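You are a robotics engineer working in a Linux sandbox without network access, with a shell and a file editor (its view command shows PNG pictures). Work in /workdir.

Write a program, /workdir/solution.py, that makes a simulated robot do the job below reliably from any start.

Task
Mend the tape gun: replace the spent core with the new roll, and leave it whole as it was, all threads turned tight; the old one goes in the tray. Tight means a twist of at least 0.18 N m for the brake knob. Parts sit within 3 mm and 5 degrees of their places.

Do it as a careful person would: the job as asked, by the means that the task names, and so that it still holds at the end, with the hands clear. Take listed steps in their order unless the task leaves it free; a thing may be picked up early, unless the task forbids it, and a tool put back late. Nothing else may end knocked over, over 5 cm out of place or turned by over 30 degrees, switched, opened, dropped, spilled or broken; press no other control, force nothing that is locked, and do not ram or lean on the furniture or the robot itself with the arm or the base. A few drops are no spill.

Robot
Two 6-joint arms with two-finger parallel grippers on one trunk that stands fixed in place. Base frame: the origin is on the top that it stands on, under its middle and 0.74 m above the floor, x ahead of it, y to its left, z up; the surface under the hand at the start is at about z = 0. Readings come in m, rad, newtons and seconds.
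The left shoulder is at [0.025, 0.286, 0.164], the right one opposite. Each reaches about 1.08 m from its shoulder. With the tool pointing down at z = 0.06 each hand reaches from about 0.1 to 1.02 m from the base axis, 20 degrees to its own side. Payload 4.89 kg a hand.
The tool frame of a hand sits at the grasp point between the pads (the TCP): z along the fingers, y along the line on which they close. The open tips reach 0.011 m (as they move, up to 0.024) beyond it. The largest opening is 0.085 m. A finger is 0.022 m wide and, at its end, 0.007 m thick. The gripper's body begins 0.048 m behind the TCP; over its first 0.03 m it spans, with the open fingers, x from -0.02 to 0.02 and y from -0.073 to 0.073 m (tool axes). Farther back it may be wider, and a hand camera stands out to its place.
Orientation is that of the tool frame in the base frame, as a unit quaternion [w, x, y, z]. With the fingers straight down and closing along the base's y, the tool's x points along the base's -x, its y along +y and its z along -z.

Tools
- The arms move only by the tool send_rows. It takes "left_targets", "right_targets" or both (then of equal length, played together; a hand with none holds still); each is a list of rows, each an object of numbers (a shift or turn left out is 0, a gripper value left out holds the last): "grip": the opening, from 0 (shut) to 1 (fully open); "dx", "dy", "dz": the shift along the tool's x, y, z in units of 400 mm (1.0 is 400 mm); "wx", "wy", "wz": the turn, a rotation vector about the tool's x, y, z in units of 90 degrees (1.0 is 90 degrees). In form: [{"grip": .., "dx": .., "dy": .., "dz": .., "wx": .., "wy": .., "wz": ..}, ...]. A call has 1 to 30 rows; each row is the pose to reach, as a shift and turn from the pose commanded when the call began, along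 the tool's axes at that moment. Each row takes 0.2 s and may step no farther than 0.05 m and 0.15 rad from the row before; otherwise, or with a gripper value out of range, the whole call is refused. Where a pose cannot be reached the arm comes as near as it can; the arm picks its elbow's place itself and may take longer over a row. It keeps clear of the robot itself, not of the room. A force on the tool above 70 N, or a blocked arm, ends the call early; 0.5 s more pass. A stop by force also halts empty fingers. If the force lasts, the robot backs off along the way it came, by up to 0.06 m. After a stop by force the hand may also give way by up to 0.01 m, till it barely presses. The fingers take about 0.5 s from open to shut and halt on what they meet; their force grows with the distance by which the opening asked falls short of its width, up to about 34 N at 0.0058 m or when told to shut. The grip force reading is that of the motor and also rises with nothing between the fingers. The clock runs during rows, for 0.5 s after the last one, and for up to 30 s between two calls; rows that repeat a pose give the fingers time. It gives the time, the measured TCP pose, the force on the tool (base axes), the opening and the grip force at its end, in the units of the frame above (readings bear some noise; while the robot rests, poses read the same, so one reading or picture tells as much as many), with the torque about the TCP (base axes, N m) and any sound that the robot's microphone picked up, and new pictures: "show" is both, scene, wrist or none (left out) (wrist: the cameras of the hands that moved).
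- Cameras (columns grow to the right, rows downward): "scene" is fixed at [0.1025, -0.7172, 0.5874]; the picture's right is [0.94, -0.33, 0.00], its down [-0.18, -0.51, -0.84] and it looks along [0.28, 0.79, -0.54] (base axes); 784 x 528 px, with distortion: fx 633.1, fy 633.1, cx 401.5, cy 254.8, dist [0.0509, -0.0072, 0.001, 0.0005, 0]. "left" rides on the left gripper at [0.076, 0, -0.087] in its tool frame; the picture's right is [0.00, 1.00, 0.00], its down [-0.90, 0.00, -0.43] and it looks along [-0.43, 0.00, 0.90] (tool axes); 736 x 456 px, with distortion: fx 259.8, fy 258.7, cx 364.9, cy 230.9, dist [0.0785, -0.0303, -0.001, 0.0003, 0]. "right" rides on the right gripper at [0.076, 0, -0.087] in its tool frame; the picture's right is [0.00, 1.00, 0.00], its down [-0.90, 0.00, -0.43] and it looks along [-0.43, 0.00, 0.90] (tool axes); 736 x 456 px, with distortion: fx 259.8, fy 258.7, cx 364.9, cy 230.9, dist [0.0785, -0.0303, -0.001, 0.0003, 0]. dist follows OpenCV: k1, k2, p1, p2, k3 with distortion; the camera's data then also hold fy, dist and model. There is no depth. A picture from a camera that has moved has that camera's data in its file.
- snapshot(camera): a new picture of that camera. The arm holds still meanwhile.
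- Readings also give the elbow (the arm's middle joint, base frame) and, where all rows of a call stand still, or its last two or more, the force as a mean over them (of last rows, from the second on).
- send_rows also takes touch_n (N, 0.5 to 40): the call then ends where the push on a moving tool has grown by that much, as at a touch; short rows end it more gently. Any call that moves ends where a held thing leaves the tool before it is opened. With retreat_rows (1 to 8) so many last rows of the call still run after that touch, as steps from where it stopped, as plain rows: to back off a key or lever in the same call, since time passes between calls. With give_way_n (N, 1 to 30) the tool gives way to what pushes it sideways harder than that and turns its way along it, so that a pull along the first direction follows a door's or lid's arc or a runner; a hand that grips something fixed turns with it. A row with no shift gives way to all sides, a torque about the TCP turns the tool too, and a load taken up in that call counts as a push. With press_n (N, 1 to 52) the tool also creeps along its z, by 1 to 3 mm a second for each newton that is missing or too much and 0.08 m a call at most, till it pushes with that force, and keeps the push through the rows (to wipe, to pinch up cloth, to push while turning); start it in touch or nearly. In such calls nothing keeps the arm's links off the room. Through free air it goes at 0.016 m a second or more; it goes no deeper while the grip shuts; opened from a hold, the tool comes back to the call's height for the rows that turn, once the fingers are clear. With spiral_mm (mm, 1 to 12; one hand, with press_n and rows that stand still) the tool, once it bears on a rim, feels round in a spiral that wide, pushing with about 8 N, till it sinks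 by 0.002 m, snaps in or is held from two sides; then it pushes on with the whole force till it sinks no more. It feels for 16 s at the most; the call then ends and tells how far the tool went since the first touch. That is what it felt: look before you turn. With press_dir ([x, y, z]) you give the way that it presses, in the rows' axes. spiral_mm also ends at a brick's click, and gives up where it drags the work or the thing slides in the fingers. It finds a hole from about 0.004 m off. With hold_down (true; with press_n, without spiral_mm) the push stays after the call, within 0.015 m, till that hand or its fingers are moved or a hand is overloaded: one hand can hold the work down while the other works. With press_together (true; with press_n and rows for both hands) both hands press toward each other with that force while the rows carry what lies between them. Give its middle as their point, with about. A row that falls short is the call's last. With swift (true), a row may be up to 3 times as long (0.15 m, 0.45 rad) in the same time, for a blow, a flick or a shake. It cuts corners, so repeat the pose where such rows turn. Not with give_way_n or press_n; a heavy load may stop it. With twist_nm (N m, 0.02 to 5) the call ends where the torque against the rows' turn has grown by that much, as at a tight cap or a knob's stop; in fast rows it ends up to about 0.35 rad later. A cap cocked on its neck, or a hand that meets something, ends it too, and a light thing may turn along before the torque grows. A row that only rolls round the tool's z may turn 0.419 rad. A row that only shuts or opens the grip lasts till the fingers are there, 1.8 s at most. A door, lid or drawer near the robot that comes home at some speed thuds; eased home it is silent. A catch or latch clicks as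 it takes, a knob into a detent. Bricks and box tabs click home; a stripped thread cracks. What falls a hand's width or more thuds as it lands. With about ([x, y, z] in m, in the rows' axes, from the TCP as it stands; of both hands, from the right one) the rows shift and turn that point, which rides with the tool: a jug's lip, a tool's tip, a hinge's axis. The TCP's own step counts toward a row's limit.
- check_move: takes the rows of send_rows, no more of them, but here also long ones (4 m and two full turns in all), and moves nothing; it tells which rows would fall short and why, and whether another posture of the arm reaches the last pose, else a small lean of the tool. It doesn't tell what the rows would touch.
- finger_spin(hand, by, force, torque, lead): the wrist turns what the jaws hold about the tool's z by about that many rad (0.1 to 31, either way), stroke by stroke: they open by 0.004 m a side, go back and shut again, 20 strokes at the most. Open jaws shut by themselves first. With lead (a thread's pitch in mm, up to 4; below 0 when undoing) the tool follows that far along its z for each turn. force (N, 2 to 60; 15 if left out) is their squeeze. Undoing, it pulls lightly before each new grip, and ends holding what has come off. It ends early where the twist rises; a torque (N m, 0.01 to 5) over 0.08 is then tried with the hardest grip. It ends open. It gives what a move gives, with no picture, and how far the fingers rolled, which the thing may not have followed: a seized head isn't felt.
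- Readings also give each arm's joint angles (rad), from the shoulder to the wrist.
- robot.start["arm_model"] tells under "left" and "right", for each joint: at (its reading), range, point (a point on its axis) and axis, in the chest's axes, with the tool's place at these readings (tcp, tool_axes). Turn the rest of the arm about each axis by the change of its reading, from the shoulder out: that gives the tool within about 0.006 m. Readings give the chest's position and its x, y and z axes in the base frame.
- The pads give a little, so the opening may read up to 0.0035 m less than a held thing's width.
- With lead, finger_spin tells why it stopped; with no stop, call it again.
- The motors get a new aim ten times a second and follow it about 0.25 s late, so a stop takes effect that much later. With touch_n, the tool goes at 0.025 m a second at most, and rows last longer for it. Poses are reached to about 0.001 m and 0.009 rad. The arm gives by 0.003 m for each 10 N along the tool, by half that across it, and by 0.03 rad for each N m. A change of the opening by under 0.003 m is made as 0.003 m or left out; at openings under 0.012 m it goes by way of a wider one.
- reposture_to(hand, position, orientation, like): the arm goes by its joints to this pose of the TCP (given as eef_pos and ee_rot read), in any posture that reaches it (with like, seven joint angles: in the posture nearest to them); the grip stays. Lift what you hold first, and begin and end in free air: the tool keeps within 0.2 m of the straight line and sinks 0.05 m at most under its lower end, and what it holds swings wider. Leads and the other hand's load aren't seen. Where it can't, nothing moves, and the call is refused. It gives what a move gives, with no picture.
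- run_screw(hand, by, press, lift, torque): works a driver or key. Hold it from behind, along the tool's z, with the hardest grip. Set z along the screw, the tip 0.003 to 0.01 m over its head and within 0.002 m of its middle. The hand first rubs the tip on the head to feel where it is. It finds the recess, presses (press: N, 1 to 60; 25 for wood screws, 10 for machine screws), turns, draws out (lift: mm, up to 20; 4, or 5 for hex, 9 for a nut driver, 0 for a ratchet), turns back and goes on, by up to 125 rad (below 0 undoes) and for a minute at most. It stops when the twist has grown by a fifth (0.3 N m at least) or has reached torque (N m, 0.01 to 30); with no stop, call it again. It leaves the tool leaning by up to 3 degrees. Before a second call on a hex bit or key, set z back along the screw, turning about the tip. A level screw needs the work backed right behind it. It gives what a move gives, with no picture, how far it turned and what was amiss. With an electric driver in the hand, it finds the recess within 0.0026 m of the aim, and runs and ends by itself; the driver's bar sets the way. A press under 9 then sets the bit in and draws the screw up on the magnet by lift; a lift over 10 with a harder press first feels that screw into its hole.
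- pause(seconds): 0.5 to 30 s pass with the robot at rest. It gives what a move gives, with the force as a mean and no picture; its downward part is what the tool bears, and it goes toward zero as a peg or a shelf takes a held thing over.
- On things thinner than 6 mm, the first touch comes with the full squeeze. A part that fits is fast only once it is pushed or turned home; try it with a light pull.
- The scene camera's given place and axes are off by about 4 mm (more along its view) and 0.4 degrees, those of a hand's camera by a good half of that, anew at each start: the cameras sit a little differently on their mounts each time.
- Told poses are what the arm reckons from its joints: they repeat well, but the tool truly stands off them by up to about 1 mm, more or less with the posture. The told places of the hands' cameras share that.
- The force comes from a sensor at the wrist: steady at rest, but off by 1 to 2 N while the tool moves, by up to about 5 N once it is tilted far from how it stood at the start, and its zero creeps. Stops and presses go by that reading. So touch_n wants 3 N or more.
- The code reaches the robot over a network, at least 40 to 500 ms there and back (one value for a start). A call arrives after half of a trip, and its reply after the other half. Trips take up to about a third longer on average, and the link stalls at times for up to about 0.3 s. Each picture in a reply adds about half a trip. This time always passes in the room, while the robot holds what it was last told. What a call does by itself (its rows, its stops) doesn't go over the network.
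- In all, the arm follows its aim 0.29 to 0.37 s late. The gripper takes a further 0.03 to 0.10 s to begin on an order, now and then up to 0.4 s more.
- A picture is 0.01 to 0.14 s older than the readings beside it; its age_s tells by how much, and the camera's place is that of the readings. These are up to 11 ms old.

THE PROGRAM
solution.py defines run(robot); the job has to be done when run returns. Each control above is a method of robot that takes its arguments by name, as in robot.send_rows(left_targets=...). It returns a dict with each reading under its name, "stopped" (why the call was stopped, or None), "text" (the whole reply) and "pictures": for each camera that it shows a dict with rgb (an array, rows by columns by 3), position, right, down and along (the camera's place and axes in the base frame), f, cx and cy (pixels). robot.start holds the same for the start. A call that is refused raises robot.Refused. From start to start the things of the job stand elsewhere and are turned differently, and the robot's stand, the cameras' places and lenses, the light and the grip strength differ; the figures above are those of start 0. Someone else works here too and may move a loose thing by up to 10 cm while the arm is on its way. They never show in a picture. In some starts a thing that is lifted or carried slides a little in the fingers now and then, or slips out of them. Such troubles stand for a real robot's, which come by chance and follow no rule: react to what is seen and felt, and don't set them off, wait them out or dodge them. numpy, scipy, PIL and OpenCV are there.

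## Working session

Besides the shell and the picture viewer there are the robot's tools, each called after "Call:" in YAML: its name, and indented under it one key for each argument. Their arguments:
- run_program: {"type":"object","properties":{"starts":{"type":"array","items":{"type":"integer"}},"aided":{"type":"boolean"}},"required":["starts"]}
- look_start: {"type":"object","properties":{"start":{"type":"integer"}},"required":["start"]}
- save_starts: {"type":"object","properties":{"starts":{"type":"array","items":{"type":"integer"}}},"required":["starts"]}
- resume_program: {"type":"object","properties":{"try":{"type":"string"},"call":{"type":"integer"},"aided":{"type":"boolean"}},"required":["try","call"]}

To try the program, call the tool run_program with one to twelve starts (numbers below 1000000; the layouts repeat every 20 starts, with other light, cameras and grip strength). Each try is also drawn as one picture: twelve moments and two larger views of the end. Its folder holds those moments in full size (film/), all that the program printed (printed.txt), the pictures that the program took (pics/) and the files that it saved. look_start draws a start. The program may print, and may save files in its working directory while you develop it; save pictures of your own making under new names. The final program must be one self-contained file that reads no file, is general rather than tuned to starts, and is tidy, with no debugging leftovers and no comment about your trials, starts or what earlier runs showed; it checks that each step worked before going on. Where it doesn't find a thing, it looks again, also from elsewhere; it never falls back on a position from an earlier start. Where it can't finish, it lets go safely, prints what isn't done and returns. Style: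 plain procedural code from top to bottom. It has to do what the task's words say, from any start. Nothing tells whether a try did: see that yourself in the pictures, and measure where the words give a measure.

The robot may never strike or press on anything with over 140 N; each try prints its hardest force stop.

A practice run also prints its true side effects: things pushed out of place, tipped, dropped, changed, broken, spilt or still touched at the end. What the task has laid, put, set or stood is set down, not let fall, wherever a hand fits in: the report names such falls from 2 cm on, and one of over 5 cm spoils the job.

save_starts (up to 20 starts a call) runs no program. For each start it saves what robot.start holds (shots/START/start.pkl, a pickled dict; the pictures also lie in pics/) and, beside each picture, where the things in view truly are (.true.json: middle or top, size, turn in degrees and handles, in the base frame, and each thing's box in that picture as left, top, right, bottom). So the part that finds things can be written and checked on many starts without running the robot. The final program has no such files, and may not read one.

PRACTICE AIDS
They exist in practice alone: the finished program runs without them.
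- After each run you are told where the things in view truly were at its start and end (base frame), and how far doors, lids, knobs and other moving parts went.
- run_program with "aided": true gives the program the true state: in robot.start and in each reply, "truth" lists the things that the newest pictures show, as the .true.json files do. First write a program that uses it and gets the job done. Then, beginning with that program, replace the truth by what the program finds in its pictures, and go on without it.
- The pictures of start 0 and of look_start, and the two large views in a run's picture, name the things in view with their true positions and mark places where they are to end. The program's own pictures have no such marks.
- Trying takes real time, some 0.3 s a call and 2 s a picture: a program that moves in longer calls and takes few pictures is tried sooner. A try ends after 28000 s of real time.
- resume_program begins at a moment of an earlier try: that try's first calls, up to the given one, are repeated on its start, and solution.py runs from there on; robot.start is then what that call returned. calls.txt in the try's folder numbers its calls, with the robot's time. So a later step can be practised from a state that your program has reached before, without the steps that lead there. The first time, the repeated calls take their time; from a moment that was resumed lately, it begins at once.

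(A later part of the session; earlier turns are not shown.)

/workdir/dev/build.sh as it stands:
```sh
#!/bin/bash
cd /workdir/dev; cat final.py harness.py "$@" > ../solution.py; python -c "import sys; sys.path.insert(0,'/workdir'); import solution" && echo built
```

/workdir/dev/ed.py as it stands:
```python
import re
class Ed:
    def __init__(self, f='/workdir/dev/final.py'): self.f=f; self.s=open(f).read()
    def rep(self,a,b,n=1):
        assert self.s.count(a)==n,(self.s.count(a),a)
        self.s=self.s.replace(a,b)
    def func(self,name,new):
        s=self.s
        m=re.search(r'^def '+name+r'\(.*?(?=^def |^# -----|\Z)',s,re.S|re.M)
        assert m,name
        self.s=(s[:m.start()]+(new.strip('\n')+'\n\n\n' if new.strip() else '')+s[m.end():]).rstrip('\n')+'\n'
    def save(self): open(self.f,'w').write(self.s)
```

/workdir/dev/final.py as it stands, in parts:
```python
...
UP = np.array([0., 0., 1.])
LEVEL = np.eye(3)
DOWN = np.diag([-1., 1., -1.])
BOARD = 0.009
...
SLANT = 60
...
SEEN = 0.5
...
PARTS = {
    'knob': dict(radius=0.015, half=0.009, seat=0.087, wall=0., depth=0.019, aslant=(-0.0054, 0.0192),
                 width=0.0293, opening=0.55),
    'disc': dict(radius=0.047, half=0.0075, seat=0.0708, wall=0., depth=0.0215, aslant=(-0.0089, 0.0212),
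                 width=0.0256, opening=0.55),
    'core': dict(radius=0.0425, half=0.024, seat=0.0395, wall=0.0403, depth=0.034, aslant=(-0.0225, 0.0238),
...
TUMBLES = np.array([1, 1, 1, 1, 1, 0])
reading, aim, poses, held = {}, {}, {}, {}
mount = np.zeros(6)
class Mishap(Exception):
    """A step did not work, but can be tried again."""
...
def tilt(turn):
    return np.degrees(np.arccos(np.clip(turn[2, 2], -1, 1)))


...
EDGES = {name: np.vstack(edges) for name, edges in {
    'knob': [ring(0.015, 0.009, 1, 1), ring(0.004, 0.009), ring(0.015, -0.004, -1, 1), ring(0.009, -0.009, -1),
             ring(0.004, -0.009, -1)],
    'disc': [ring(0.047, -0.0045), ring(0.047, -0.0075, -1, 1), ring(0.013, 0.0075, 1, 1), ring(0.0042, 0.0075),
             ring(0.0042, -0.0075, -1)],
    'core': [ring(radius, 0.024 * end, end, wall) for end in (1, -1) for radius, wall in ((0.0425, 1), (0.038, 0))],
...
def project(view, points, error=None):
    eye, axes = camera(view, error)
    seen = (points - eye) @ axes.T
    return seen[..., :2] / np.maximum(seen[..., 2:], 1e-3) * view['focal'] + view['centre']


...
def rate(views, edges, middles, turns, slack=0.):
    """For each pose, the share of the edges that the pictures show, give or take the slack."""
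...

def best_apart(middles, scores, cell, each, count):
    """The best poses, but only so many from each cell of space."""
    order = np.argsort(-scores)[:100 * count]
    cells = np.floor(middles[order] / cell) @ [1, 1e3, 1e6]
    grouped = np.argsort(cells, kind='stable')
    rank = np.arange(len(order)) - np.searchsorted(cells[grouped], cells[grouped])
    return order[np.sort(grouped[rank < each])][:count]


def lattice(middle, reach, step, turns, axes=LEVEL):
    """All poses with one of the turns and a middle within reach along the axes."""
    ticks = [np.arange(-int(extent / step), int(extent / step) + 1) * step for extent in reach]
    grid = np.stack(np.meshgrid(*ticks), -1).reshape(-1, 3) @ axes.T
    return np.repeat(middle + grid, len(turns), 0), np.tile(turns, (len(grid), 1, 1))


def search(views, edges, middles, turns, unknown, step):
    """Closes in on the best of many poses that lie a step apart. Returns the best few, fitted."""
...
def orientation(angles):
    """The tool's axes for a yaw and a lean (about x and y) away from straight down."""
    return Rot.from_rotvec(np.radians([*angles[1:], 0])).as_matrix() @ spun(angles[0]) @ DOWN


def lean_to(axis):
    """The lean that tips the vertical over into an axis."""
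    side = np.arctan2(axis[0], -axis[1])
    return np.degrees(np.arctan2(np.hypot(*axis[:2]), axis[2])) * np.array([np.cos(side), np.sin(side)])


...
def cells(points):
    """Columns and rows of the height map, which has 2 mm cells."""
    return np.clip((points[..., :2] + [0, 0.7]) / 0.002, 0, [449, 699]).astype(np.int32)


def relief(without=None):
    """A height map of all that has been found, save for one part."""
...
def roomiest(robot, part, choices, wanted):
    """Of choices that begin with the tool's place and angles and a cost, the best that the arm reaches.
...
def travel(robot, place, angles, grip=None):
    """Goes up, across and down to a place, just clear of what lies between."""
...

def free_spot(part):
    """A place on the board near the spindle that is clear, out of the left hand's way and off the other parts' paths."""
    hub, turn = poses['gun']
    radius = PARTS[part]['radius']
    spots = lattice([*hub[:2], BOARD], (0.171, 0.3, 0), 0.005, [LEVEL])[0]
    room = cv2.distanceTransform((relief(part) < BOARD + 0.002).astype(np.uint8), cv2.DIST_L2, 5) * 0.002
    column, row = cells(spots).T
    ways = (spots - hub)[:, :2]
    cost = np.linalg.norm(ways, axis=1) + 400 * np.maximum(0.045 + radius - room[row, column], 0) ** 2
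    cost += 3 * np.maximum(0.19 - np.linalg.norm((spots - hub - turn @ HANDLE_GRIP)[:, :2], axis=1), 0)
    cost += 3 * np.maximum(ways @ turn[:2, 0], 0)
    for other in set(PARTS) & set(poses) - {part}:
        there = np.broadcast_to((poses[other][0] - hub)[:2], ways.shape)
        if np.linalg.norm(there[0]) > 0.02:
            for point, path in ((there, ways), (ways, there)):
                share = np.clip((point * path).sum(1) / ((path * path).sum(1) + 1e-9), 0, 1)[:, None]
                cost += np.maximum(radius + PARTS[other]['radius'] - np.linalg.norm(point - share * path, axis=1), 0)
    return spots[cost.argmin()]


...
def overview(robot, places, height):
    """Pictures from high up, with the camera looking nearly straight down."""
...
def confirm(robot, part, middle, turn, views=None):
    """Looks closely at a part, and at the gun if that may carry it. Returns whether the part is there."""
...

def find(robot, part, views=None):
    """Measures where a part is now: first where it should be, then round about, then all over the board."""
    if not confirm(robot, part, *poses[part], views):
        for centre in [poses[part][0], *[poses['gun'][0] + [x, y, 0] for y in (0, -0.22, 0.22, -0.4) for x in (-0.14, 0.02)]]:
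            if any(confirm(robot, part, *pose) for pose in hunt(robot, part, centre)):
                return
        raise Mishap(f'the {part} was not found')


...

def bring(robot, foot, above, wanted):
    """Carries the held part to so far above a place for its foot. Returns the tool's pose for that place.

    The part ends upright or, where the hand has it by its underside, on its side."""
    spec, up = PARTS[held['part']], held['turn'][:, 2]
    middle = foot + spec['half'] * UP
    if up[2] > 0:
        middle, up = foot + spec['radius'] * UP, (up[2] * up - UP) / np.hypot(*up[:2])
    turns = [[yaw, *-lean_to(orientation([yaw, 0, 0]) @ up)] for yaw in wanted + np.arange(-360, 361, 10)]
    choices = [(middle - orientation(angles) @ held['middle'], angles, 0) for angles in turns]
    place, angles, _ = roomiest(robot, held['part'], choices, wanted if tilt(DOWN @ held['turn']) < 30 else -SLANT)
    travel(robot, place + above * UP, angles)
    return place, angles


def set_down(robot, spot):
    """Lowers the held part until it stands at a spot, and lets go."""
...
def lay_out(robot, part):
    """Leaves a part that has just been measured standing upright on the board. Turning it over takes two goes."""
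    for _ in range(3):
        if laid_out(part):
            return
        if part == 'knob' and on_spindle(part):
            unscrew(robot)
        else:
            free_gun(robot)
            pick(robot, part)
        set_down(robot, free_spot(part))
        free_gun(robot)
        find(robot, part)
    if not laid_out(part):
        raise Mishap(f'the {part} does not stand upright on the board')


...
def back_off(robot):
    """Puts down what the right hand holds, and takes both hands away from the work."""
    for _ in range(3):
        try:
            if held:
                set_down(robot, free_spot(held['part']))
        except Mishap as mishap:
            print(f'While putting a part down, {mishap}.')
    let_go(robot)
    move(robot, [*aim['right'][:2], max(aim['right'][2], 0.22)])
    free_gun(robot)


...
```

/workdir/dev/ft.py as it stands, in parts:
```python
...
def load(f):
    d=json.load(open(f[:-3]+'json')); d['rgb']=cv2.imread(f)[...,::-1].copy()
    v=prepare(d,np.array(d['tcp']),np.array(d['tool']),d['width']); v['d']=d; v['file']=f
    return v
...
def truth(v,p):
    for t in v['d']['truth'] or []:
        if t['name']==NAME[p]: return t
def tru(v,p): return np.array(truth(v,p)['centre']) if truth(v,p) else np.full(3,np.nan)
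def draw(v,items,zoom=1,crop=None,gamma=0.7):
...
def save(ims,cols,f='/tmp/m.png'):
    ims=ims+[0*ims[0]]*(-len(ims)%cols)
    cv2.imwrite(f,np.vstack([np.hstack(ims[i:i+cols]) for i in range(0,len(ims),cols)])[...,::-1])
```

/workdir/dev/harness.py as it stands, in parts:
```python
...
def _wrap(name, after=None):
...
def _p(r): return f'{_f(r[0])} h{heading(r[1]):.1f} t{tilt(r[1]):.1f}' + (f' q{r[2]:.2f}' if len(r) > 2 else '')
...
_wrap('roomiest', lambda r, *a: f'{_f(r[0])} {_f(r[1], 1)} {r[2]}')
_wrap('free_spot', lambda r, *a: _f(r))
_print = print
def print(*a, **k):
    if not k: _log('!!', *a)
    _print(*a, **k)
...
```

```bash
cd /workdir; cut -c1-170 runs/017_start110/log.txt
```

```text
> confirm(knob)
 . #1 180s r [447.4 -79.9 135.0] [80.0 0.2 -0.0] F[0.0 0.5 -0.1] T[-0.07 0.01 0.00] w68.8  
 . #2 snap v001
 . #3 182s r [447.9 -79.6 134.7] [0.2 -0.1 -0.1] F[0.2 0.5 -0.2] T[-0.08 0.04 0.01] w68.8  
 . #4 snap v002
 = near() knob [448.7 -80.7 17.3] h163.1 t0.2 q0.89 
 = near() knob [448.6 -80.7 22.3] h-16.9 t179.8 q0.63 
 = measure(knob) [448.8 -80.8 16.8] h163.1 t2.4 q0.88 TRUE [449 -80 18] y-160 t0 
> pick(knob)
 = roomiest(knob) [451.1 -94.5 32.3] [-79.9 59.1 10.5] 0.2 
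 . #6 186s r [457.0 -124.8 135.3] [-79.9 59.3 10.5] F[-2.0 0.5 -0.5] T[0.07 -0.13 -0.22] w46.6  
 . #7 188s r [457.2 -124.3 49.3] [-79.8 59.2 10.5] F[-2.0 0.1 -0.7] T[0.14 -0.13 -0.22] w46.6  
 . #8 snap v003
 = near() knob [448.8 -77.5 18.0] h-180.0 t180.0 q0.53 
 . #9 189s r [457.1 -124.3 49.4] [-79.8 59.2 10.6] F[-1.5 0.3 -0.6] T[0.11 -0.09 -0.16] w46.6  
 . #10 190s r [456.3 -124.8 50.5] [-79.8 59.2 10.6] F[-1.5 0.6 -1.4] T[0.18 -0.07 -0.16] w46.6  
 . #11 192s r [450.8 -94.4 33.2] [-79.8 59.2 10.6] F[-1.3 -0.3 -0.5] T[0.12 -0.10 -0.15] w46.6 {'touch_n': 5} 
 . #12 194s r [450.8 -94.4 33.3] [-80.0 58.9 10.9] F[-1.7 -0.2 -0.5] T[0.14 -0.13 -0.18] w29.6  
= free_spot(knob) [447.2 -80.3 9.0] 
> set_down()
 = roomiest(knob) [432.9 -82.8 38.2] [10.1 5.3 -29.5] 0 
 . #14 196s r [450.6 -94.1 55.1] [-80.0 58.9 10.9] F[-1.9 0.2 -1.6] T[0.21 -0.12 -0.23] w29.6  
 . #15 200s r [432.6 -83.1 90.3] [10.2 5.3 -29.4] F[-0.9 -1.3 -1.0] T[0.19 -0.17 0.14] w29.6  
 . #16 203s r [432.7 -83.4 38.1] [10.1 5.3 -29.4] F[-1.0 -1.1 0.9] T[0.18 -0.25 0.13] w29.2 {'touch_n': 4} stopped in row 2 (right hand): TOUCH; the commanded pose now li
 . #17 204s r [432.7 -83.4 38.1] [10.1 5.3 -29.4] F[-1.3 -1.5 -0.6] T[0.18 -0.20 0.14] w41.1  
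 . #18 205s r [432.5 -83.2 72.9] [10.1 5.4 -29.5] F[-1.0 -1.0 -1.6] T[0.17 -0.23 0.10] w41.1  
> confirm(knob)
 . #19 206s r [433.0 -83.0 134.8] [10.1 5.3 -29.4] F[-0.9 -1.2 -0.8] T[0.16 -0.16 0.11] w41.1  
 . #20 208s r [446.8 -80.3 135.1] [0.0 -0.1 -0.0] F[0.1 0.5 -0.3] T[-0.08 0.03 0.01] w68.4  
 . #21 snap v004
 . #22 210s r [446.8 -80.3 135.0] [79.9 0.2 -0.0] F[0.0 0.4 0.2] T[-0.08 0.01 0.02] w68.4  
 . #23 snap v005
 = near() knob [447.4 -83.7 25.9] h100.1 t89.9 q0.67 
 = near() knob [442.5 -84.8 26.5] h-79.9 t90.1 q0.53 
 = measure(knob) [448.2 -83.6 23.7] h99.9 t91.0 q0.63 TRUE [448 -83 23] y-80 t90 
## truth {'name': 'brake knob', 'centre': [0.448, -0.083, 0.023], 'size': [0.03, 0.029, 0.018], 'yaw': -80.0, 'tilt': 90, 'foot_top_z': [0.009, 0.038]}
> pick(knob)
 = roomiest(knob) [433.9 -86.0 37.4] [9.8 4.9 -30.6] 0.2 
 . #25 214s r [416.3 -88.0 135.3] [9.9 4.7 -30.5] F[-0.7 -1.1 -0.8] T[0.15 -0.15 0.14] w47.4  
 . #26 215s r [415.9 -88.4 67.0] [10.0 4.8 -30.4] F[-1.0 -1.2 -0.3] T[0.16 -0.15 0.15] w47.4  
 . #27 snap v006
 = near() knob [448.2 -83.4 20.6] h-80.1 t89.0 q0.55 
 . #28 217s r [415.9 -88.4 67.2] [10.0 4.8 -30.4] F[-1.3 -1.4 -0.3] T[0.21 -0.19 0.16] w47.4  
 . #29 219s r [433.7 -85.5 37.2] [10.0 4.7 -30.3] F[-1.3 -1.5 -0.5] T[0.19 -0.19 0.17] w47.4 {'touch_n': 5} 
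 . #30 220s r [433.6 -85.5 37.2] [10.0 4.8 -30.4] F[-1.4 -1.1 -0.5] T[0.14 -0.21 0.13] w30.0  
= free_spot(knob) [447.2 -80.3 9.0] 
> set_down()
 = roomiest(knob) [433.1 -82.7 37.8] [9.8 5.1 -29.6] 0 
 . #32 222s r [433.3 -85.5 46.6] [10.0 4.7 -30.3] F[-1.1 -1.3 -0.9] T[0.17 -0.19 0.12] w30.0  
 . #33 223s r [433.2 -82.4 90.1] [9.9 4.9 -29.7] F[-1.2 -0.8 -1.6] T[0.13 -0.23 0.07] w30.0  
 . #34 226s r [434.0 -82.3 37.8] [9.9 4.9 -29.7] F[-1.2 -1.1 0.5] T[0.15 -0.16 0.13] w30.0 {'touch_n': 4} stopped in row 2 (right hand): TOUCH; the commanded pose now lie
 . #35 227s r [433.9 -82.3 37.7] [10.0 4.9 -29.7] F[-1.1 -1.1 -0.3] T[0.13 -0.15 0.13] w41.4  
 . #36 228s r [433.4 -81.8 72.3] [10.0 4.9 -29.7] F[-1.8 -0.8 -1.4] T[0.13 -0.30 0.08] w42.2  
> confirm(knob)
 . #37 230s r [433.4 -81.9 135.1] [9.9 4.9 -29.7] F[-1.4 -0.8 -1.2] T[0.13 -0.24 0.08] w42.2  
 . #38 232s r [448.1 -80.0 134.7] [-0.0 0.2 0.2] F[-0.3 -0.1 -0.2] T[0.01 -0.04 0.01] w67.7  
 . #39 snap v007
 . #40 234s r [448.2 -80.0 134.5] [79.8 -0.1 0.2] F[-0.2 0.5 0.1] T[-0.09 -0.04 0.01] w68.1  
 . #41 snap v008
 = near() knob [448.1 -80.0 23.2] h99.8 t90.1 q0.63 
 = near() knob [443.2 -81.0 23.6] h-80.2 t89.9 q0.52 
 = measure(knob) [448.2 -80.1 23.0] h99.0 t91.3 q0.64 TRUE [448 -80 23] y-80 t90 
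## truth {'name': 'brake knob', 'centre': [0.448, -0.08, 0.023], 'size': [0.03, 0.029, 0.018], 'yaw': -80.0, 'tilt': 90, 'foot_top_z': [0.009, 0.038]}
> take_off(knob)
 > confirm(knob)
  . #42 235s r [447.9 -80.0 150.4] [79.7 -0.1 0.2] F[0.4 0.4 -0.5] T[-0.07 0.07 -0.01] w68.1  
  . #43 237s r [478.0 -120.3 152.7] [79.7 -0.1 0.2] F[0.0 0.2 0.0] T[-0.03 0.02 0.01] w67.7  
  . #44 snap v009
  . #45 239s r [477.9 -120.1 152.6] [-0.2 0.2 0.1] F[0.0 0.7 -0.6] T[-0.12 0.02 0.01] w68.1  
  . #46 snap v010
  = near() knob [477.1 -121.7 113.0] h-0.0 t0.0 q0.33 
  = near() knob [477.3 -122.2 118.0] h-180.0 t180.0 q0.26 
  = measure(knob) [478.3 -122.1 110.7] h0.0 t0.8 q0.38 TRUE [448 -80 23] y-80 t90 
 > hunt(knob)
  . #47 241s r [378.2 -119.8 220.1] [-0.2 0.3 20.2] F[1.3 0.7 -0.2] T[-0.09 0.20 0.01] w85.1  
  . #48 snap v011
  . #49 243s r [458.1 -210.4 219.5] [-0.1 0.3 20.3] F[0.7 1.6 0.2] T[-0.22 0.10 0.09] w85.1  
  . #50 snap v012
  . #51 245s r [499.8 -120.2 219.8] [-0.1 0.1 20.3] F[0.6 0.9 0.3] T[-0.13 0.06 0.02] w85.1  
  . #52 snap v013
  . #53 246s r [458.3 -30.7 219.9] [-0.2 0.3 20.3] F[1.1 -0.1 0.7] T[0.02 0.10 -0.02] w85.1  
  . #54 snap v014
  = search() knob [510.3 19.0 35.2] h141.0 t106.5 q0.73 TRUE [448 -80 23] y-80 t90 27.8cpu
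 > confirm(knob)
  . #55 277s r [510.2 18.9 134.7] [-0.0 0.1 0.3] F[0.1 0.1 -0.2] T[-0.02 0.00 0.04] w68.4  
  . #56 snap v015
  . #57 279s r [510.1 19.1 134.9] [79.7 -0.1 0.2] F[-0.2 0.1 0.5] T[-0.02 -0.02 0.03] w68.4  
  . #58 snap v016
  = near() knob [515.2 21.5 18.5] h141.0 t106.5 q0.34 
  = near() knob [510.5 20.7 17.0] h-39.0 t73.5 q0.43 
  = measure(knob) [511.0 22.0 13.8] h-37.3 t72.0 q0.43 TRUE [448 -80 23] y-80 t90 
 > confirm(knob)
  . #59 280s r [509.2 17.1 135.0] [79.6 -0.1 0.2] F[0.1 0.3 -0.1] T[-0.05 0.02 0.02] w68.4  
  . #60 snap v017
  . #61 283s r [509.1 17.1 134.7] [-0.1 0.1 0.2] F[0.3 0.3 0.0] T[-0.04 0.07 0.01] w68.4  
  . #62 snap v018
  = near() knob [512.6 9.7 9.1] h20.2 t74.3 q0.49 
  = near() knob [517.7 18.8 9.1] h-159.8 t105.7 q0.38 
  = measure(knob) [511.3 11.0 12.2] h18.3 t72.6 q0.42 TRUE [448 -80 23] y-80 t90 
 > confirm(knob)
  . #63 284s r [501.9 18.9 134.5] [-0.0 0.1 0.2] F[0.5 -0.3 -0.1] T[0.07 0.06 0.03] w68.4  
  . #64 snap v019
  . #65 286s r [501.5 19.4 134.9] [80.0 0.2 -0.0] F[0.6 -0.5 -0.1] T[0.06 0.08 0.02] w68.4  
  . #66 snap v020
  = near() knob [505.1 32.1 36.8] h18.5 t72.7 q0.22 
  = near() knob [505.7 19.2 51.6] h-161.5 t107.3 q0.19 
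  = measure(knob) [506.0 34.1 32.1] h23.4 t76.7 q0.31 TRUE [448 -80 23] y-80 t90 
 > hunt(knob)
  . #67 290s r [250.0 19.7 220.6] [-0.2 0.0 20.3] F[1.2 1.2 -0.3] T[-0.14 0.18 0.04] w85.1  
  . #68 snap v021
  . #69 292s r [250.2 -69.9 220.6] [-0.2 0.2 20.3] F[1.1 2.1 -0.2] T[-0.29 0.17 0.11] w85.1  
  . #70 snap v022
  . #71 293s r [297.2 19.7 220.3] [-0.2 0.0 20.3] F[0.3 0.6 0.4] T[-0.09 0.02 0.03] w85.1  
  . #72 snap v023
  . #73 295s r [250.0 109.9 220.7] [-0.2 0.0 20.3] F[0.8 0.8 -0.1] T[-0.09 0.11 0.02] w85.1  
  . #74 snap v024
  = search() knob [170.3 68.6 3.6] h56.5 t80.4 q0.64 TRUE [448 -80 23] y-80 t90 19.9cpu
 > confirm(knob)
  . #75 318s r [170.3 69.0 136.5] [-0.1 0.1 0.3] F[0.7 0.2 -0.2] T[-0.01 0.12 0.01] w68.4  
  . #76 snap v025
  . #77 320s r [170.2 69.0 136.3] [80.0 0.0 0.3] F[0.1 0.1 -0.4] T[0.00 0.02 0.03] w68.4  
  . #78 snap v026
  = near() knob [169.2 74.3 -3.8] h56.5 t80.4 q0.21 
  = near() knob [164.3 76.6 -3.0] h-123.5 t99.6 q0.16 
  = measure(knob) [170.1 74.0 -4.5] h64.9 t83.1 q0.23 TRUE [448 -80 23] y-80 t90 
 > confirm(knob)
  . #79 321s r [169.9 55.8 135.8] [79.9 0.0 0.3] F[-0.3 0.4 -0.4] T[-0.05 -0.03 0.03] w68.4  
  . #80 snap v027
  . #81 323s r [169.7 55.8 135.6] [0.0 0.2 -0.0] F[0.0 0.5 -0.1] T[-0.07 0.00 0.01] w68.4  
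  . #82 snap v028
  = near() knob [168.8 67.3 -4.5] h-7.1 t80.0 q0.20 
  = near() knob [163.9 67.7 -3.5] h172.9 t100.0 q0.14 
  = measure(knob) [170.3 68.9 -5.6] h-13.3 t84.9 q0.28 TRUE [448 -80 23] y-80 t90 
 > confirm(knob)
  . #83 325s r [170.4 47.7 135.9] [0.0 0.2 -0.0] F[0.3 0.4 -0.3] T[-0.05 0.06 0.02] w68.4  
  . #84 snap v029
  . #85 327s r [170.3 47.6 136.4] [80.0 0.0 0.3] F[0.0 0.2 -0.6] T[-0.02 0.03 0.03] w68.4  
  . #86 snap v030
  = near() knob [171.7 51.2 15.4] h-13.0 t80.1 q0.23 
  = near() knob [167.8 55.8 22.4] h167.0 t99.9 q0.13 
  = measure(knob) [171.7 50.9 16.6] h-54.5 t88.4 q0.32 TRUE [448 -80 23] y-80 t90 
 > hunt(knob)
  . #87 330s r [327.1 19.8 220.6] [-0.2 0.2 20.0] F[0.8 0.6 0.0] T[-0.09 0.12 0.03] w85.1  
  . #88 snap v031
  . #89 332s r [407.2 -70.2 220.4] [-0.1 0.1 20.0] F[0.6 1.0 0.2] T[-0.13 0.08 0.05] w85.1  
  . #90 snap v032
  . #91 334s r [456.9 19.8 219.4] [-0.1 0.0 20.0] F[0.7 0.8 0.0] T[-0.12 0.09 0.03] w85.1  
  . #92 snap v033
  . #93 336s r [407.4 109.8 220.7] [-0.1 0.1 20.0] F[1.1 0.3 0.2] T[-0.03 0.15 0.01] w85.1  
  . #94 snap v034
  = search() knob [517.2 20.2 12.6] h-147.9 t111.5 q0.79 TRUE [448 -80 23] y-80 t90 32.8cpu
 > confirm(knob)
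  . #95 368s r [517.1 20.3 135.2] [-0.0 0.0 0.3] F[-0.5 0.0 -0.1] T[-0.01 -0.06 0.02] w68.4  
  . #96 snap v035
  . #97 370s r [517.2 20.3 135.0] [80.0 0.1 0.4] F[0.2 0.2 -0.1] T[-0.05 0.05 0.02] w68.4  
  . #98 snap v036
  = near() knob [517.3 18.9 12.3] h-147.9 t111.5 q0.31 
  = near() knob [512.6 18.9 10.6] h32.1 t68.5 q0.38 
  = measure(knob) [511.5 19.2 12.9] h36.2 t71.7 q0.41 TRUE [448 -80 23] y-80 t90 
 > hunt(knob)
  . #99 374s r [249.8 -200.2 220.6] [-0.2 0.4 20.2] F[1.4 1.4 0.4] T[-0.18 0.18 0.06] w85.1  
  . #100 snap v037
  . #101 376s r [249.0 -290.0 220.1] [-0.1 0.4 20.2] F[1.1 1.8 0.2] T[-0.25 0.18 0.10] w85.1  
  . #102 snap v038
  . #103 377s r [297.0 -199.9 220.0] [-0.0 0.2 20.3] F[0.4 0.9 0.3] T[-0.11 0.02 0.04] w85.1  
  . #104 snap v039
  . #105 379s r [249.9 -110.2 220.3] [0.0 0.2 20.1] F[1.3 0.8 0.2] T[-0.09 0.17 0.02] w85.1  
  . #106 snap v040
  = search() knob [361.2 -287.2 51.0] h19.5 t54.7 q0.66 TRUE [448 -80 23] y-80 t90 12.4cpu
 > confirm(knob)
  . #107 395s r [360.2 -287.1 134.6] [-0.2 0.1 0.2] F[-0.4 0.7 -0.4] T[-0.10 -0.05 0.02] w68.4  
  . #108 snap v041
  . #109 397s r [360.1 -287.0 134.5] [80.0 -0.1 0.1] F[-0.1 0.5 -0.7] T[-0.06 -0.01 0.04] w68.4  
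  . #110 snap v042
  = near() knob [367.0 -291.0 41.6] h19.5 t54.7 q0.26 
  = near() knob [358.0 -304.7 56.9] h-160.5 t125.3 q0.18 
  = measure(knob) [358.9 -305.3 55.5] h-158.3 t124.0 q0.29 TRUE [448 -80 23] y-80 t90 
 > confirm(knob)
  . #111 398s r [366.1 -277.7 134.4] [79.9 -0.1 0.1] F[-0.2 0.0 -0.6] T[0.00 -0.03 0.00] w68.4  
  . #112 snap v043
  . #113 400s r [366.0 -277.8 134.2] [-0.2 0.1 0.1] F[-0.6 -0.3 -0.2] T[0.04 -0.08 0.01] w68.4  
  . #114 snap v044
  = near() knob [362.5 -287.6 46.7] h12.8 t53.2 q0.20 
  = near() knob [365.3 -289.5 50.5] h-167.2 t126.8 q0.14 
  = measure(knob) [362.2 -286.9 47.9] h16.1 t57.2 q0.26 TRUE [448 -80 23] y-80 t90 
 > hunt(knob)
  . #115 402s r [326.6 -200.5 220.2] [-0.2 0.0 20.1] F[0.7 1.0 -0.4] T[-0.11 0.11 0.02] w85.1  
  . #116 snap v045
  . #117 404s r [406.9 -290.6 219.6] [-0.1 0.3 20.3] F[0.4 1.8 -0.1] T[-0.24 0.06 0.10] w85.1  
  . #118 snap v046
  . #119 406s r [456.5 -200.2 219.3] [-0.1 0.1 20.3] F[0.3 0.8 0.1] T[-0.10 0.03 0.04] w85.1  
  . #120 snap v047
  . #121 408s r [407.0 -110.3 220.1] [-0.1 0.1 20.1] F[1.0 0.9 0.2] T[-0.11 0.12 0.03] w85.1  
  . #122 snap v048
  = search() knob [461.9 -303.7 45.4] h137.7 t107.0 q0.59 TRUE [448 -80 23] y-80 t90 20.0cpu
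 > confirm(knob)
  . #123 431s r [461.0 -303.6 134.4] [-0.1 0.1 0.1] F[-0.2 0.6 -0.6] T[-0.09 -0.02 0.03] w68.4  
  . #124 snap v049
  . #125 433s r [460.9 -303.4 134.2] [79.9 -0.1 0.1] F[-0.3 0.5 -0.8] T[-0.06 -0.02 0.05] w68.4  
  . #126 snap v050
  = near() knob [458.2 -298.7 57.8] h137.7 t107.0 q0.40 
  = near() knob [455.9 -303.6 47.7] h-42.3 t73.0 q0.44 
  = measure(knob) [456.3 -303.9 46.3] h-47.6 t76.1 q0.49 TRUE [448 -80 23] y-80 t90 
 > confirm(knob)
  . #127 435s r [460.9 -303.4 149.7] [79.8 -0.1 0.1] F[0.1 -0.1 -1.3] T[0.02 0.01 0.00] w68.4  
  . #128 437s r [448.2 -79.3 150.3] [79.8 0.2 0.1] F[-0.2 -0.2 -0.6] T[0.02 -0.04 0.03] w68.4  
  . #129 438s r [447.8 -79.5 134.8] [79.8 0.2 0.1] F[0.2 0.1 0.0] T[0.00 0.04 0.03] w68.4  
  . #130 snap v051
  . #131 439s r [447.8 -79.4 150.4] [79.8 0.2 0.1] F[-0.1 0.2 -1.3] T[-0.05 0.00 0.01] w68.4  
  . #132 441s r [447.8 -79.4 150.4] [-0.0 0.1 0.1] F[-0.5 0.1 -1.2] T[-0.02 -0.07 0.01] w68.4  
  . #133 442s r [448.0 -79.5 134.8] [-0.0 0.1 0.1] F[0.0 -0.3 -0.1] T[0.05 0.03 0.03] w68.4  
  . #134 snap v052
  = near() knob [448.5 -79.6 22.5] h-84.2 t91.8 q0.65 
  = near() knob [443.6 -80.5 22.7] h95.8 t88.2 q0.53 
  = measure(knob) [448.5 -79.9 22.4] h-84.6 t91.3 q0.67 TRUE [448 -80 23] y-80 t90 
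 > lay_out(knob)
  > pick(knob)
   = roomiest(knob) [434.4 -84.0 35.8] [6.3 12.1 -30.0] 0.06 
   . #136 445s r [416.5 -90.3 135.2] [6.3 12.2 -30.0] F[-0.6 -0.9 -1.4] T[0.20 -0.17 0.11] w47.4  
   . #137 446s r [416.3 -90.8 65.5] [6.3 12.1 -29.9] F[-1.0 -1.0 -1.4] T[0.17 -0.21 0.13] w47.4  
   . #138 snap v053
   = near() knob [448.5 -79.7 23.8] h-84.6 t91.3 q0.88 
   . #139 448s r [416.4 -90.7 65.6] [6.3 12.2 -29.9] F[-1.3 -1.2 -1.3] T[0.20 -0.24 0.13] w47.4  
   . #140 449s r [417.2 -90.8 65.4] [6.3 12.2 -29.9] F[-2.2 -0.9 -1.4] T[0.16 -0.37 0.09] w47.4  
   . #141 451s r [434.0 -84.2 36.9] [6.3 12.1 -30.0] F[-1.3 -1.5 -0.4] T[0.19 -0.27 0.12] w47.4 {'touch_n': 5} stopped in row 2 (right hand): TOUCH; the commanded pose no
   . #142 452s r [433.5 -84.2 37.4] [6.2 12.1 -30.0] F[-1.5 0.0 1.2] T[0.24 -0.21 0.14] w29.2  
  = free_spot(knob) [447.2 -80.3 9.0] 
  > set_down()
   = roomiest(knob) [451.4 -94.6 32.9] [-73.7 57.6 16.9] 0 
   . #144 454s r [433.9 -84.5 55.1] [6.2 12.1 -30.0] F[-1.7 -0.9 -1.9] T[0.18 -0.32 0.06] w29.2  
   . #145 457s r [451.2 -95.3 85.3] [-74.1 57.7 16.6] F[-1.8 1.1 -1.4] T[0.11 -0.09 -0.18] w28.9  
   . #146 460s r [451.3 -94.8 35.0] [-74.1 57.7 16.6] F[-1.5 0.8 -0.9] T[0.08 -0.08 -0.12] w28.9 {'touch_n': 4} stopped in row 2 (right hand): TOUCH; the commanded pose n
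   . #147 462s r [451.3 -94.8 35.1] [-74.1 57.7 16.6] F[-1.6 0.9 -0.8] T[0.07 -0.09 -0.13] w40.7  
   . #148 463s r [451.0 -95.0 70.3] [-74.1 57.6 16.5] F[-2.0 1.0 -1.2] T[0.11 -0.10 -0.21] w40.7  
  > confirm(knob)
   . #149 464s r [450.8 -95.0 135.2] [-74.1 57.6 16.5] F[-2.4 0.6 -1.3] T[0.16 -0.15 -0.28] w40.7  
   . #150 467s r [446.7 -80.3 135.3] [0.2 0.1 -0.1] F[0.0 0.2 -0.6] T[-0.01 0.00 0.02] w68.1  
   . #151 snap v054
   . #152 470s r [446.7 -80.2 135.2] [80.2 0.1 0.2] F[-0.1 0.3 -0.5] T[-0.04 0.00 0.03] w68.1  
   . #153 snap v055
   = near() knob [447.1 -81.8 20.1] h-89.8 t0.2 q0.84 
   = near() knob [447.2 -82.0 25.1] h90.2 t179.8 q0.58 
   = measure(knob) [447.9 -81.2 16.5] h-89.8 t2.6 q0.88 TRUE [448 -81 18] y-149 t0 
## truth {'name': 'brake knob', 'centre': [0.448, -0.081, 0.018], 'size': [0.03, 0.029, 0.018], 'yaw': -149.0, 'tilt': 0, 'foot_top_z': [0.009, 0.027]}
```

```bash
cd /workdir/dev; cat > /tmp/t.py <<'E'
import sys; sys.path.insert(0,'/workdir/dev')
from ft import *
ims=[]
for d in sorted(glob.glob('/workdir/runs/014_*'))+['/workdir/runs/012_start100','/workdir/runs/012_start101']:
    v=load(d+'/v004.png'); im=cv2.imread(d+'/v001.png')[...,::-1]; ims.append(cv2.resize(im,None,fx=0.55,fy=0.55,interpolation=cv2.INTER_AREA))
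save(ims,3)
E
python /tmp/t.py
```

```text
(no output)
```

View /tmp/m.png

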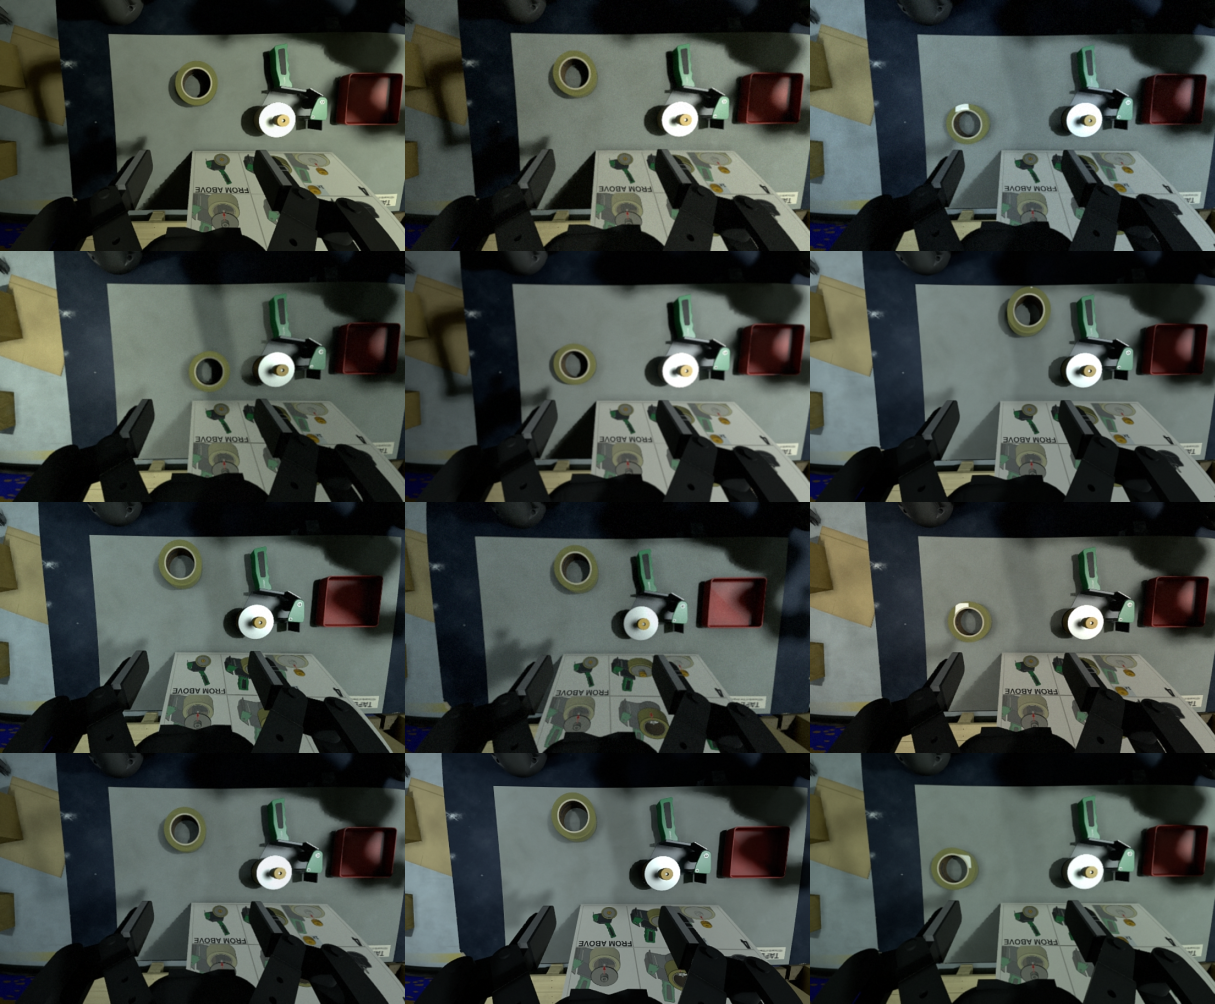

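```bash
cd /workdir/dev; cat > /tmp/t.py <<'E'
import sys; sys.path.insert(0,'/workdir/dev')
from ft import *
import collections
np.set_printoptions(precision=2)
def col(v,p,r):
    u=project(v,p).round().astype(int); d=np.linalg.norm(p-v['eye']); k=max(1,int(r*260/d))
    if not(k<u[0]<736-k and k<u[1]<456-k) or v['clear'][u[1]-k:u[1]+k+1,u[0]-k:u[0]+k+1].min()<1: return None
    L=v['log'][u[1]-k:u[1]+k+1,u[0]-k:u[0]+k+1].reshape(-1,3).mean(0)
    return L[0]-L[1], L[0]-L[2], L.mean()
for d in sorted(glob.glob('/workdir/runs/014_*'))[:10]+['/workdir/runs/017_start110']:
    K=[];R=[];B=[]
    for f in sorted(glob.glob(d+'/v0*.png'))[:55:2]:
        v=load(f); mount[:]=v['d']['mount']
        if truth(v,'knob'):
            c=col(v,tru(v,'knob'),0.009)
            if c: K.append(c)
        if truth(v,'roll'):
            for a in ((0.05,0),(0,0.05),(-0.05,0)):
                c=col(v,tru(v,'roll')+[*a,0.024],0.004)
                if c: R.append(c)
    K,R=np.array(K),np.array(R)
    print(d[-3:],'knob r-g',np.percentile(K[:,0],[0,10,50,100]),'r-b',np.percentile(K[:,1],[0,10,50,100]),' roll r-g',np.percentile(R[:,0],[50,90,100]),'r-b',np.percentile(R[:,1],[50,90,100]))
d='/workdir/runs/017_start110'
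ims=[]
for n in (4,5,6,11,12,13,14,53):
    v=load(f'{d}/v{n:03d}.png'); ims.append(draw(v,[],3,(tru(v,'knob'),50),1))
save(ims,4)
E
python /tmp/t.py
```

```text
102 knob r-g [0.08 0.09 0.14 0.18] r-b [0.42 0.47 0.69 1.35]  roll r-g [-0.03 -0.02 -0.02] r-b [0.38 0.42 0.43]
103 knob r-g [0.08 0.1  0.14 0.18] r-b [0.39 0.48 0.64 1.25]  roll r-g [-0.02 -0.02 -0.01] r-b [0.33 0.4  0.42]
104 knob r-g [0.02 0.03 0.1  0.12] r-b [0.24 0.29 0.87 1.16]  roll r-g [-0.08 -0.07 -0.06] r-b [0.24 0.26 0.28]
105 knob r-g [0.05 0.06 0.13 0.15] r-b [0.34 0.39 0.9  1.26]  roll r-g [-0.04 -0.04 -0.04] r-b [0.36 0.37 0.39]
106 knob r-g [0.08 0.09 0.14 0.17] r-b [0.35 0.41 0.77 1.22]  roll r-g [-0.03 -0.02 -0.01] r-b [0.28 0.34 0.34]
107 knob r-g [0.05 0.07 0.12 0.15] r-b [0.3  0.39 0.6  1.18]  roll r-g [-0.05 -0.04 -0.04] r-b [0.29 0.32 0.34]
108 knob r-g [0.04 0.06 0.1  0.14] r-b [0.3  0.4  0.78 1.19]  roll r-g [-0.06 -0.06 -0.05] r-b [0.3  0.32 0.34]
109 knob r-g [0.05 0.08 0.11 0.15] r-b [0.35 0.47 0.71 1.2 ]  roll r-g [-0.05 -0.04 -0.02] r-b [0.3  0.32 0.32]
110 knob r-g [0.1  0.12 0.17 0.21] r-b [0.4  0.47 0.76 1.35]  roll r-g [0.   0.01 0.01] r-b [0.36 0.39 0.4 ]
111 knob r-g [0.05 0.07 0.1  0.15] r-b [0.3  0.39 0.66 1.17]  roll r-g [-0.05 -0.04 -0.04] r-b [0.26 0.3  0.32]
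110 knob r-g [0.15 0.16 0.16 0.18] r-b [0.51 0.57 0.91 1.09]  roll r-g [0.01 0.01 0.02] r-b [0.4  0.42 0.43]
```

View /tmp/m.png

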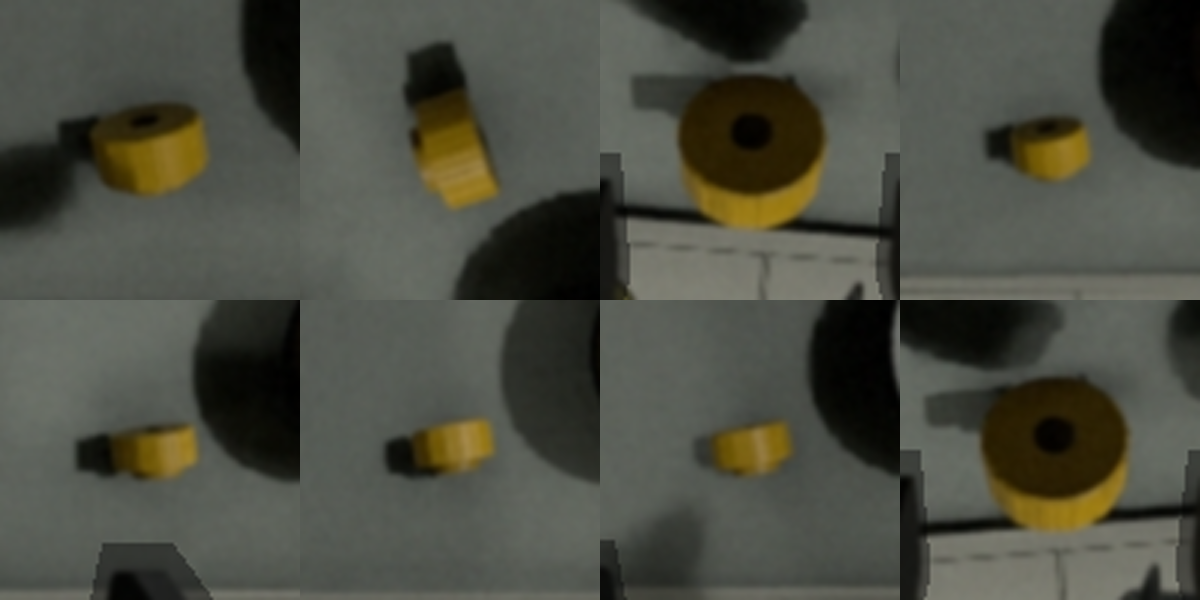

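```bash
cd /workdir/dev; python - <<'E'
from ed import Ed
e=Ed()
e.rep('''def best_apart(''','''def amber(views, middles):
    """For each place, how well the pictures show the knob's colour there."""
    total, count = np.zeros((2, len(middles)))
    for view in views:
        red, green, blue = np.moveaxis(view['log'] - np.median(view['log'][view['clear'] > 0], 0), 2, 0)
        shade = cv2.GaussianBlur(np.clip(np.minimum(12 * (red - green), 5 * (green - blue)) - 0.5, 0, 1), (0, 0), 4)
        u, v = np.clip(project(view, middles) + 0.5, 0, np.subtract(shade.shape[::-1], 1)).astype(int).T
        total += (shade * view['clear'])[v, u]
        count += view['clear'][v, u]
    return total / np.maximum(count, 2.5)


def best_apart(''')
e.func('hunt','''
def candidates(views, part, centre):
    """The likeliest poses, any way up, of a part that rests on something within reach of a centre."""
    spec = PARTS[part]
    step = 0.004 if part == 'knob' else 0.01
    middles = lattice([*centre[:2], 0.06], (0.14, 0.14, 0.053), step, [LEVEL])[0]
    if 'leaflet' in poses:
        x, y, z = ((middles - poses['leaflet'][0]) @ poses['leaflet'][1]).T
        middles = middles[(np.abs(y) > 0.21) | (z > BOARD + 1.4 * x + 0.018)]
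    if part == 'knob':
        colour = amber(views, middles)
        middles = middles[best_apart(middles, colour, 0.02, 20, np.clip((colour > 0.7 * colour.max()).sum(), 20, 200))]
    heights = np.linspace(1, 0 if spec['wall'] else -1, 150 if spec['wall'] else 300)
    leans = np.degrees(np.arccos(heights) * [np.cos(2.4 * np.arange(len(heights))), np.sin(2.4 * np.arange(len(heights)))])
    turns = np.tile([orientation([0, *lean]) @ DOWN for lean in leans.T], (len(middles), 1, 1))
    middles = np.repeat(middles, len(heights), 0)
    column, row = cells(middles).T
    lowest = middles[:, 2] - np.abs(turns[:, 2, 2]) * spec['half'] - np.hypot(*turns[:, 2, :2].T) * spec['radius']
    support = cv2.dilate(relief(part), np.ones((int(1000 * spec['radius']) + 11,) * 2))[row, column]
    rests = (lowest > -step) & (lowest < support + step)
    likeliest = []
    for middle, turn, shown in search(views, EDGES[part], middles[rests], turns[rests], TUMBLES, step) if rests.any() else []:
        if shown > 0.7 * SEEN and all(np.linalg.norm(middle - other) > 0.01 for other, _ in likeliest):
            likeliest.append((middle, turn))
    return likeliest[:3]


def hunt(robot, part, centre):
    """Searches a piece of the board for a part. Returns whether it is there."""
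    places = [centre[:2] + shift for shift in ((-0.1, 0), (-0.02, -0.09), (0.03, 0), (-0.02, 0.09))]
    views = overview(robot, np.clip(places, (0.25, -0.5), (0.5, 0.4)), 0.22)
    return any(confirm(robot, part, *pose) for pose in candidates(views, part, centre))
''')
e.func('find','''
def find(robot, part, views=None):
    """Measures where a part is now: first where it should be, then round about, then all over the board."""
    centres = [poses[part][0], *[poses['gun'][0] + [x, y, 0] for y in (0, -0.22, 0.22, -0.4) for x in (-0.14, 0.02)]]
    if not (confirm(robot, part, *poses[part], views) or any(hunt(robot, part, centre) for centre in centres)):
        raise Mishap(f'the {part} was not found')
''')
e.rep('''def free_spot(part):
    """A place on the board near the spindle that is clear, out of the left hand's way and off the other parts' paths."""
    hub, turn = poses['gun']
    radius = PARTS[part]['radius']
''','''def held_aslant():
    return tilt(DOWN @ held['turn']) > SLANT / 2


def free_spot():
    """A clear place for the held part: near the spindle, out of the left hand's way and off the other parts' paths."""
    part, (hub, turn) = held['part'], poses['gun']
    radius, margin = PARTS[part]['radius'], 0.11 if held_aslant() else 0.045
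''')
e.rep("np.maximum(0.045 + radius - room","np.maximum(margin + radius - room")
e.rep("free_spot(part))","free_spot())")
e.rep("free_spot(held['part']))","free_spot())")
e.func('bring','''
def bring(robot, foot, above, wanted):
    """Carries the held part to so far above a place for its foot. Returns the tool's pose for that place.

    The part ends upright. If the hand has it by its underside, it ends on its side, with its top within reach."""
    spec, up = PARTS[held['part']], held['turn'][:, 2]
    middle, yaws = foot + spec['half'] * UP, wanted + np.arange(-360, 361, 10)
    if up[2] > 0:
        middle, yaws = foot + spec['radius'] * UP, yaws[np.abs(yaws - 35) > 60]
        up = (up[2] * up - UP) / np.hypot(*up[:2])
    turns = [[yaw, *-lean_to(orientation([yaw, 0, 0]) @ up)] for yaw in yaws]
    choices = [(middle - orientation(angles) @ held['middle'], angles, 0) for angles in turns]
    place, angles, _ = roomiest(robot, held['part'], choices, wanted)
    travel(robot, place + above * UP, angles)
    return place, angles
''')
e.save()
s=open('harness.py').read()
s=s.replace("_wrap('free_spot'","_wrap('candidates', lambda r, *a: ' ; '.join(_p(x) for x in r))\n_wrap('free_spot'")
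open('harness.py','w').write(s)
E
cat > /tmp/t.py <<'E'
import sys; sys.path.insert(0,'/workdir/dev')
from ft import *
def setup(v):
    mount[:]=v['d']['mount']; poses.clear()
    for k,p in v['d']['poses'].items(): poses[k]=np.array(p[0]),np.array(p[1])
def test(d,ns,part,centre=None):
    vs=[load(f'/workdir/runs/{d}/v{n:03d}.png') for n in ns]; setup(vs[0]); t=time.time()
    c=candidates(vs,part,poses[part][0] if centre is None else np.array(centre))
    print(d,part,'truth',tru(vs[1],part)*1000,(truth(vs[1],part) or {}).get('tilt'),f'{time.time()-t:.0f}s')
    for m,R in c: print('   ',m*1000,f'{tilt(R):.0f}',rate(vs,EDGES[part],m[None],R[None]).round(2))
if __name__=='__main__':
    test('017_start110',range(11,15),'knob')
    test('017_start110',range(21,25),'knob',[0.27,0.02,0])
    test('017_start110',range(31,35),'knob',[0.43,0.02,0])
    test('017_start110',range(37,41),'knob',[0.27,-0.2,0])
    test('017_start110',range(45,49),'knob',[0.43,-0.2,0])
    test('014_start104',range(49,53),'disc')
E
cp /tmp/t.py th.py; python th.py; grep -n -A9 "> hunt" ../runs/014_start10[4589]/log.txt | grep -E "snap|hunt" | awk '{print $1,$NF}' | tr '\n' ' '
```

```text
017_start110 knob truth [448. -80.  23.] 90 1s
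    [448.5 -80.1  22.9] 92 [0.6]
017_start110 knob truth [448. -80.  23.] 90 1s
    [367.   38.5  32.9] 69 [0.5]
017_start110 knob truth [448. -80.  23.] 90 0s
    [448.3 -80.8  22.9] 93 [0.6]
017_start110 knob truth [448. -80.  23.] 90 1s
    [ 364.3 -283.6   47.3] 55 [0.7]
017_start110 knob truth [448. -80.  23.] 90 0s
    [448.5 -79.6  23.3] 92 [0.6]
014_start104 disc truth [ 313. -145.   17.] 0 16s
    [ 313.5 -145.5   16.7] 3 [0.5]
    [ 312.8 -146.4    4.8] 176 [0.4]
../runs/014_start104/log.txt:153: hunt(disc) ../runs/014_start104/log.txt-155- v018 ../runs/014_start104/log.txt-157- v019 ../runs/014_start104/log.txt-159- v020 ../runs/014_start104/log.txt-161- v021 ../runs/014_start104/log.txt:306: hunt(disc) ../runs/014_start104/log.txt-308- v049 ../runs/014_start104/log.txt-310- v050 ../runs/014_start104/log.txt-312- v051 ../runs/014_start104/log.txt-314- v052 ../runs/014_start104/log.txt:322: hunt(disc) ../runs/014_start104/log.txt-324- v055 ../runs/014_start104/log.txt-326- v056 ../runs/014_start104/log.txt-328- v057 ../runs/014_start104/log.txt-330- v058 ../runs/014_start104/log.txt:338: hunt(disc) ../runs/014_start104/log.txt-340- v061 ../runs/014_start104/log.txt-342- v062 ../runs/014_start104/log.txt-344- v063 ../runs/014_start104/log.txt-346- v064 ../runs/014_start104/log.txt:354: hunt(disc) ../runs/014_start104/log.txt-356- v067 ../runs/014_start104/log.txt-358- v068 ../runs/014_start104/log.txt-360- v069 ../runs/014_start104/log.txt-362- v070 ../runs/014_start104/log.txt:370: hunt(disc) ../runs/014_start104/log.txt-372- v073 ../runs/014_start104/log.txt-374- v074 ../runs/014_start104/log.txt-376- v075 ../runs/014_start104/log.txt-378- v076 ../runs/014_start105/log.txt:293: hunt(core) ../runs/014_start105/log.txt-296- v031 ../runs/014_start105/log.txt-298-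 v032 ../runs/014_start105/log.txt-300- v033 ../runs/014_start105/log.txt-302- v034 ../runs/014_start105/log.txt:364: hunt(roll) ../runs/014_start105/log.txt-366- v047 ../runs/014_start105/log.txt-368- v048 ../runs/014_start105/log.txt-370- v049 ../runs/014_start105/log.txt-372- v050 ../runs/014_start105/log.txt:502: hunt(knob) ../runs/014_start105/log.txt-504- v074 ../runs/014_start105/log.txt-506- v075 ../runs/014_start105/log.txt-508- v076 ../runs/014_start105/log.txt-510- v077 ../runs/014_start108/log.txt:229: hunt(roll) ../runs/014_start108/log.txt-232- v032 ../runs/014_start108/log.txt-234- v033 ../runs/014_start108/log.txt-236- v034 ../runs/014_start108/log.txt-238- v035 ../runs/014_start109/log.txt:270: hunt(disc) ../runs/014_start109/log.txt-272- v040 ../runs/014_start109/log.txt-274- v041 ../runs/014_start109/log.txt-276- v042 ../runs/014_start109/log.txt-278- v043 
```

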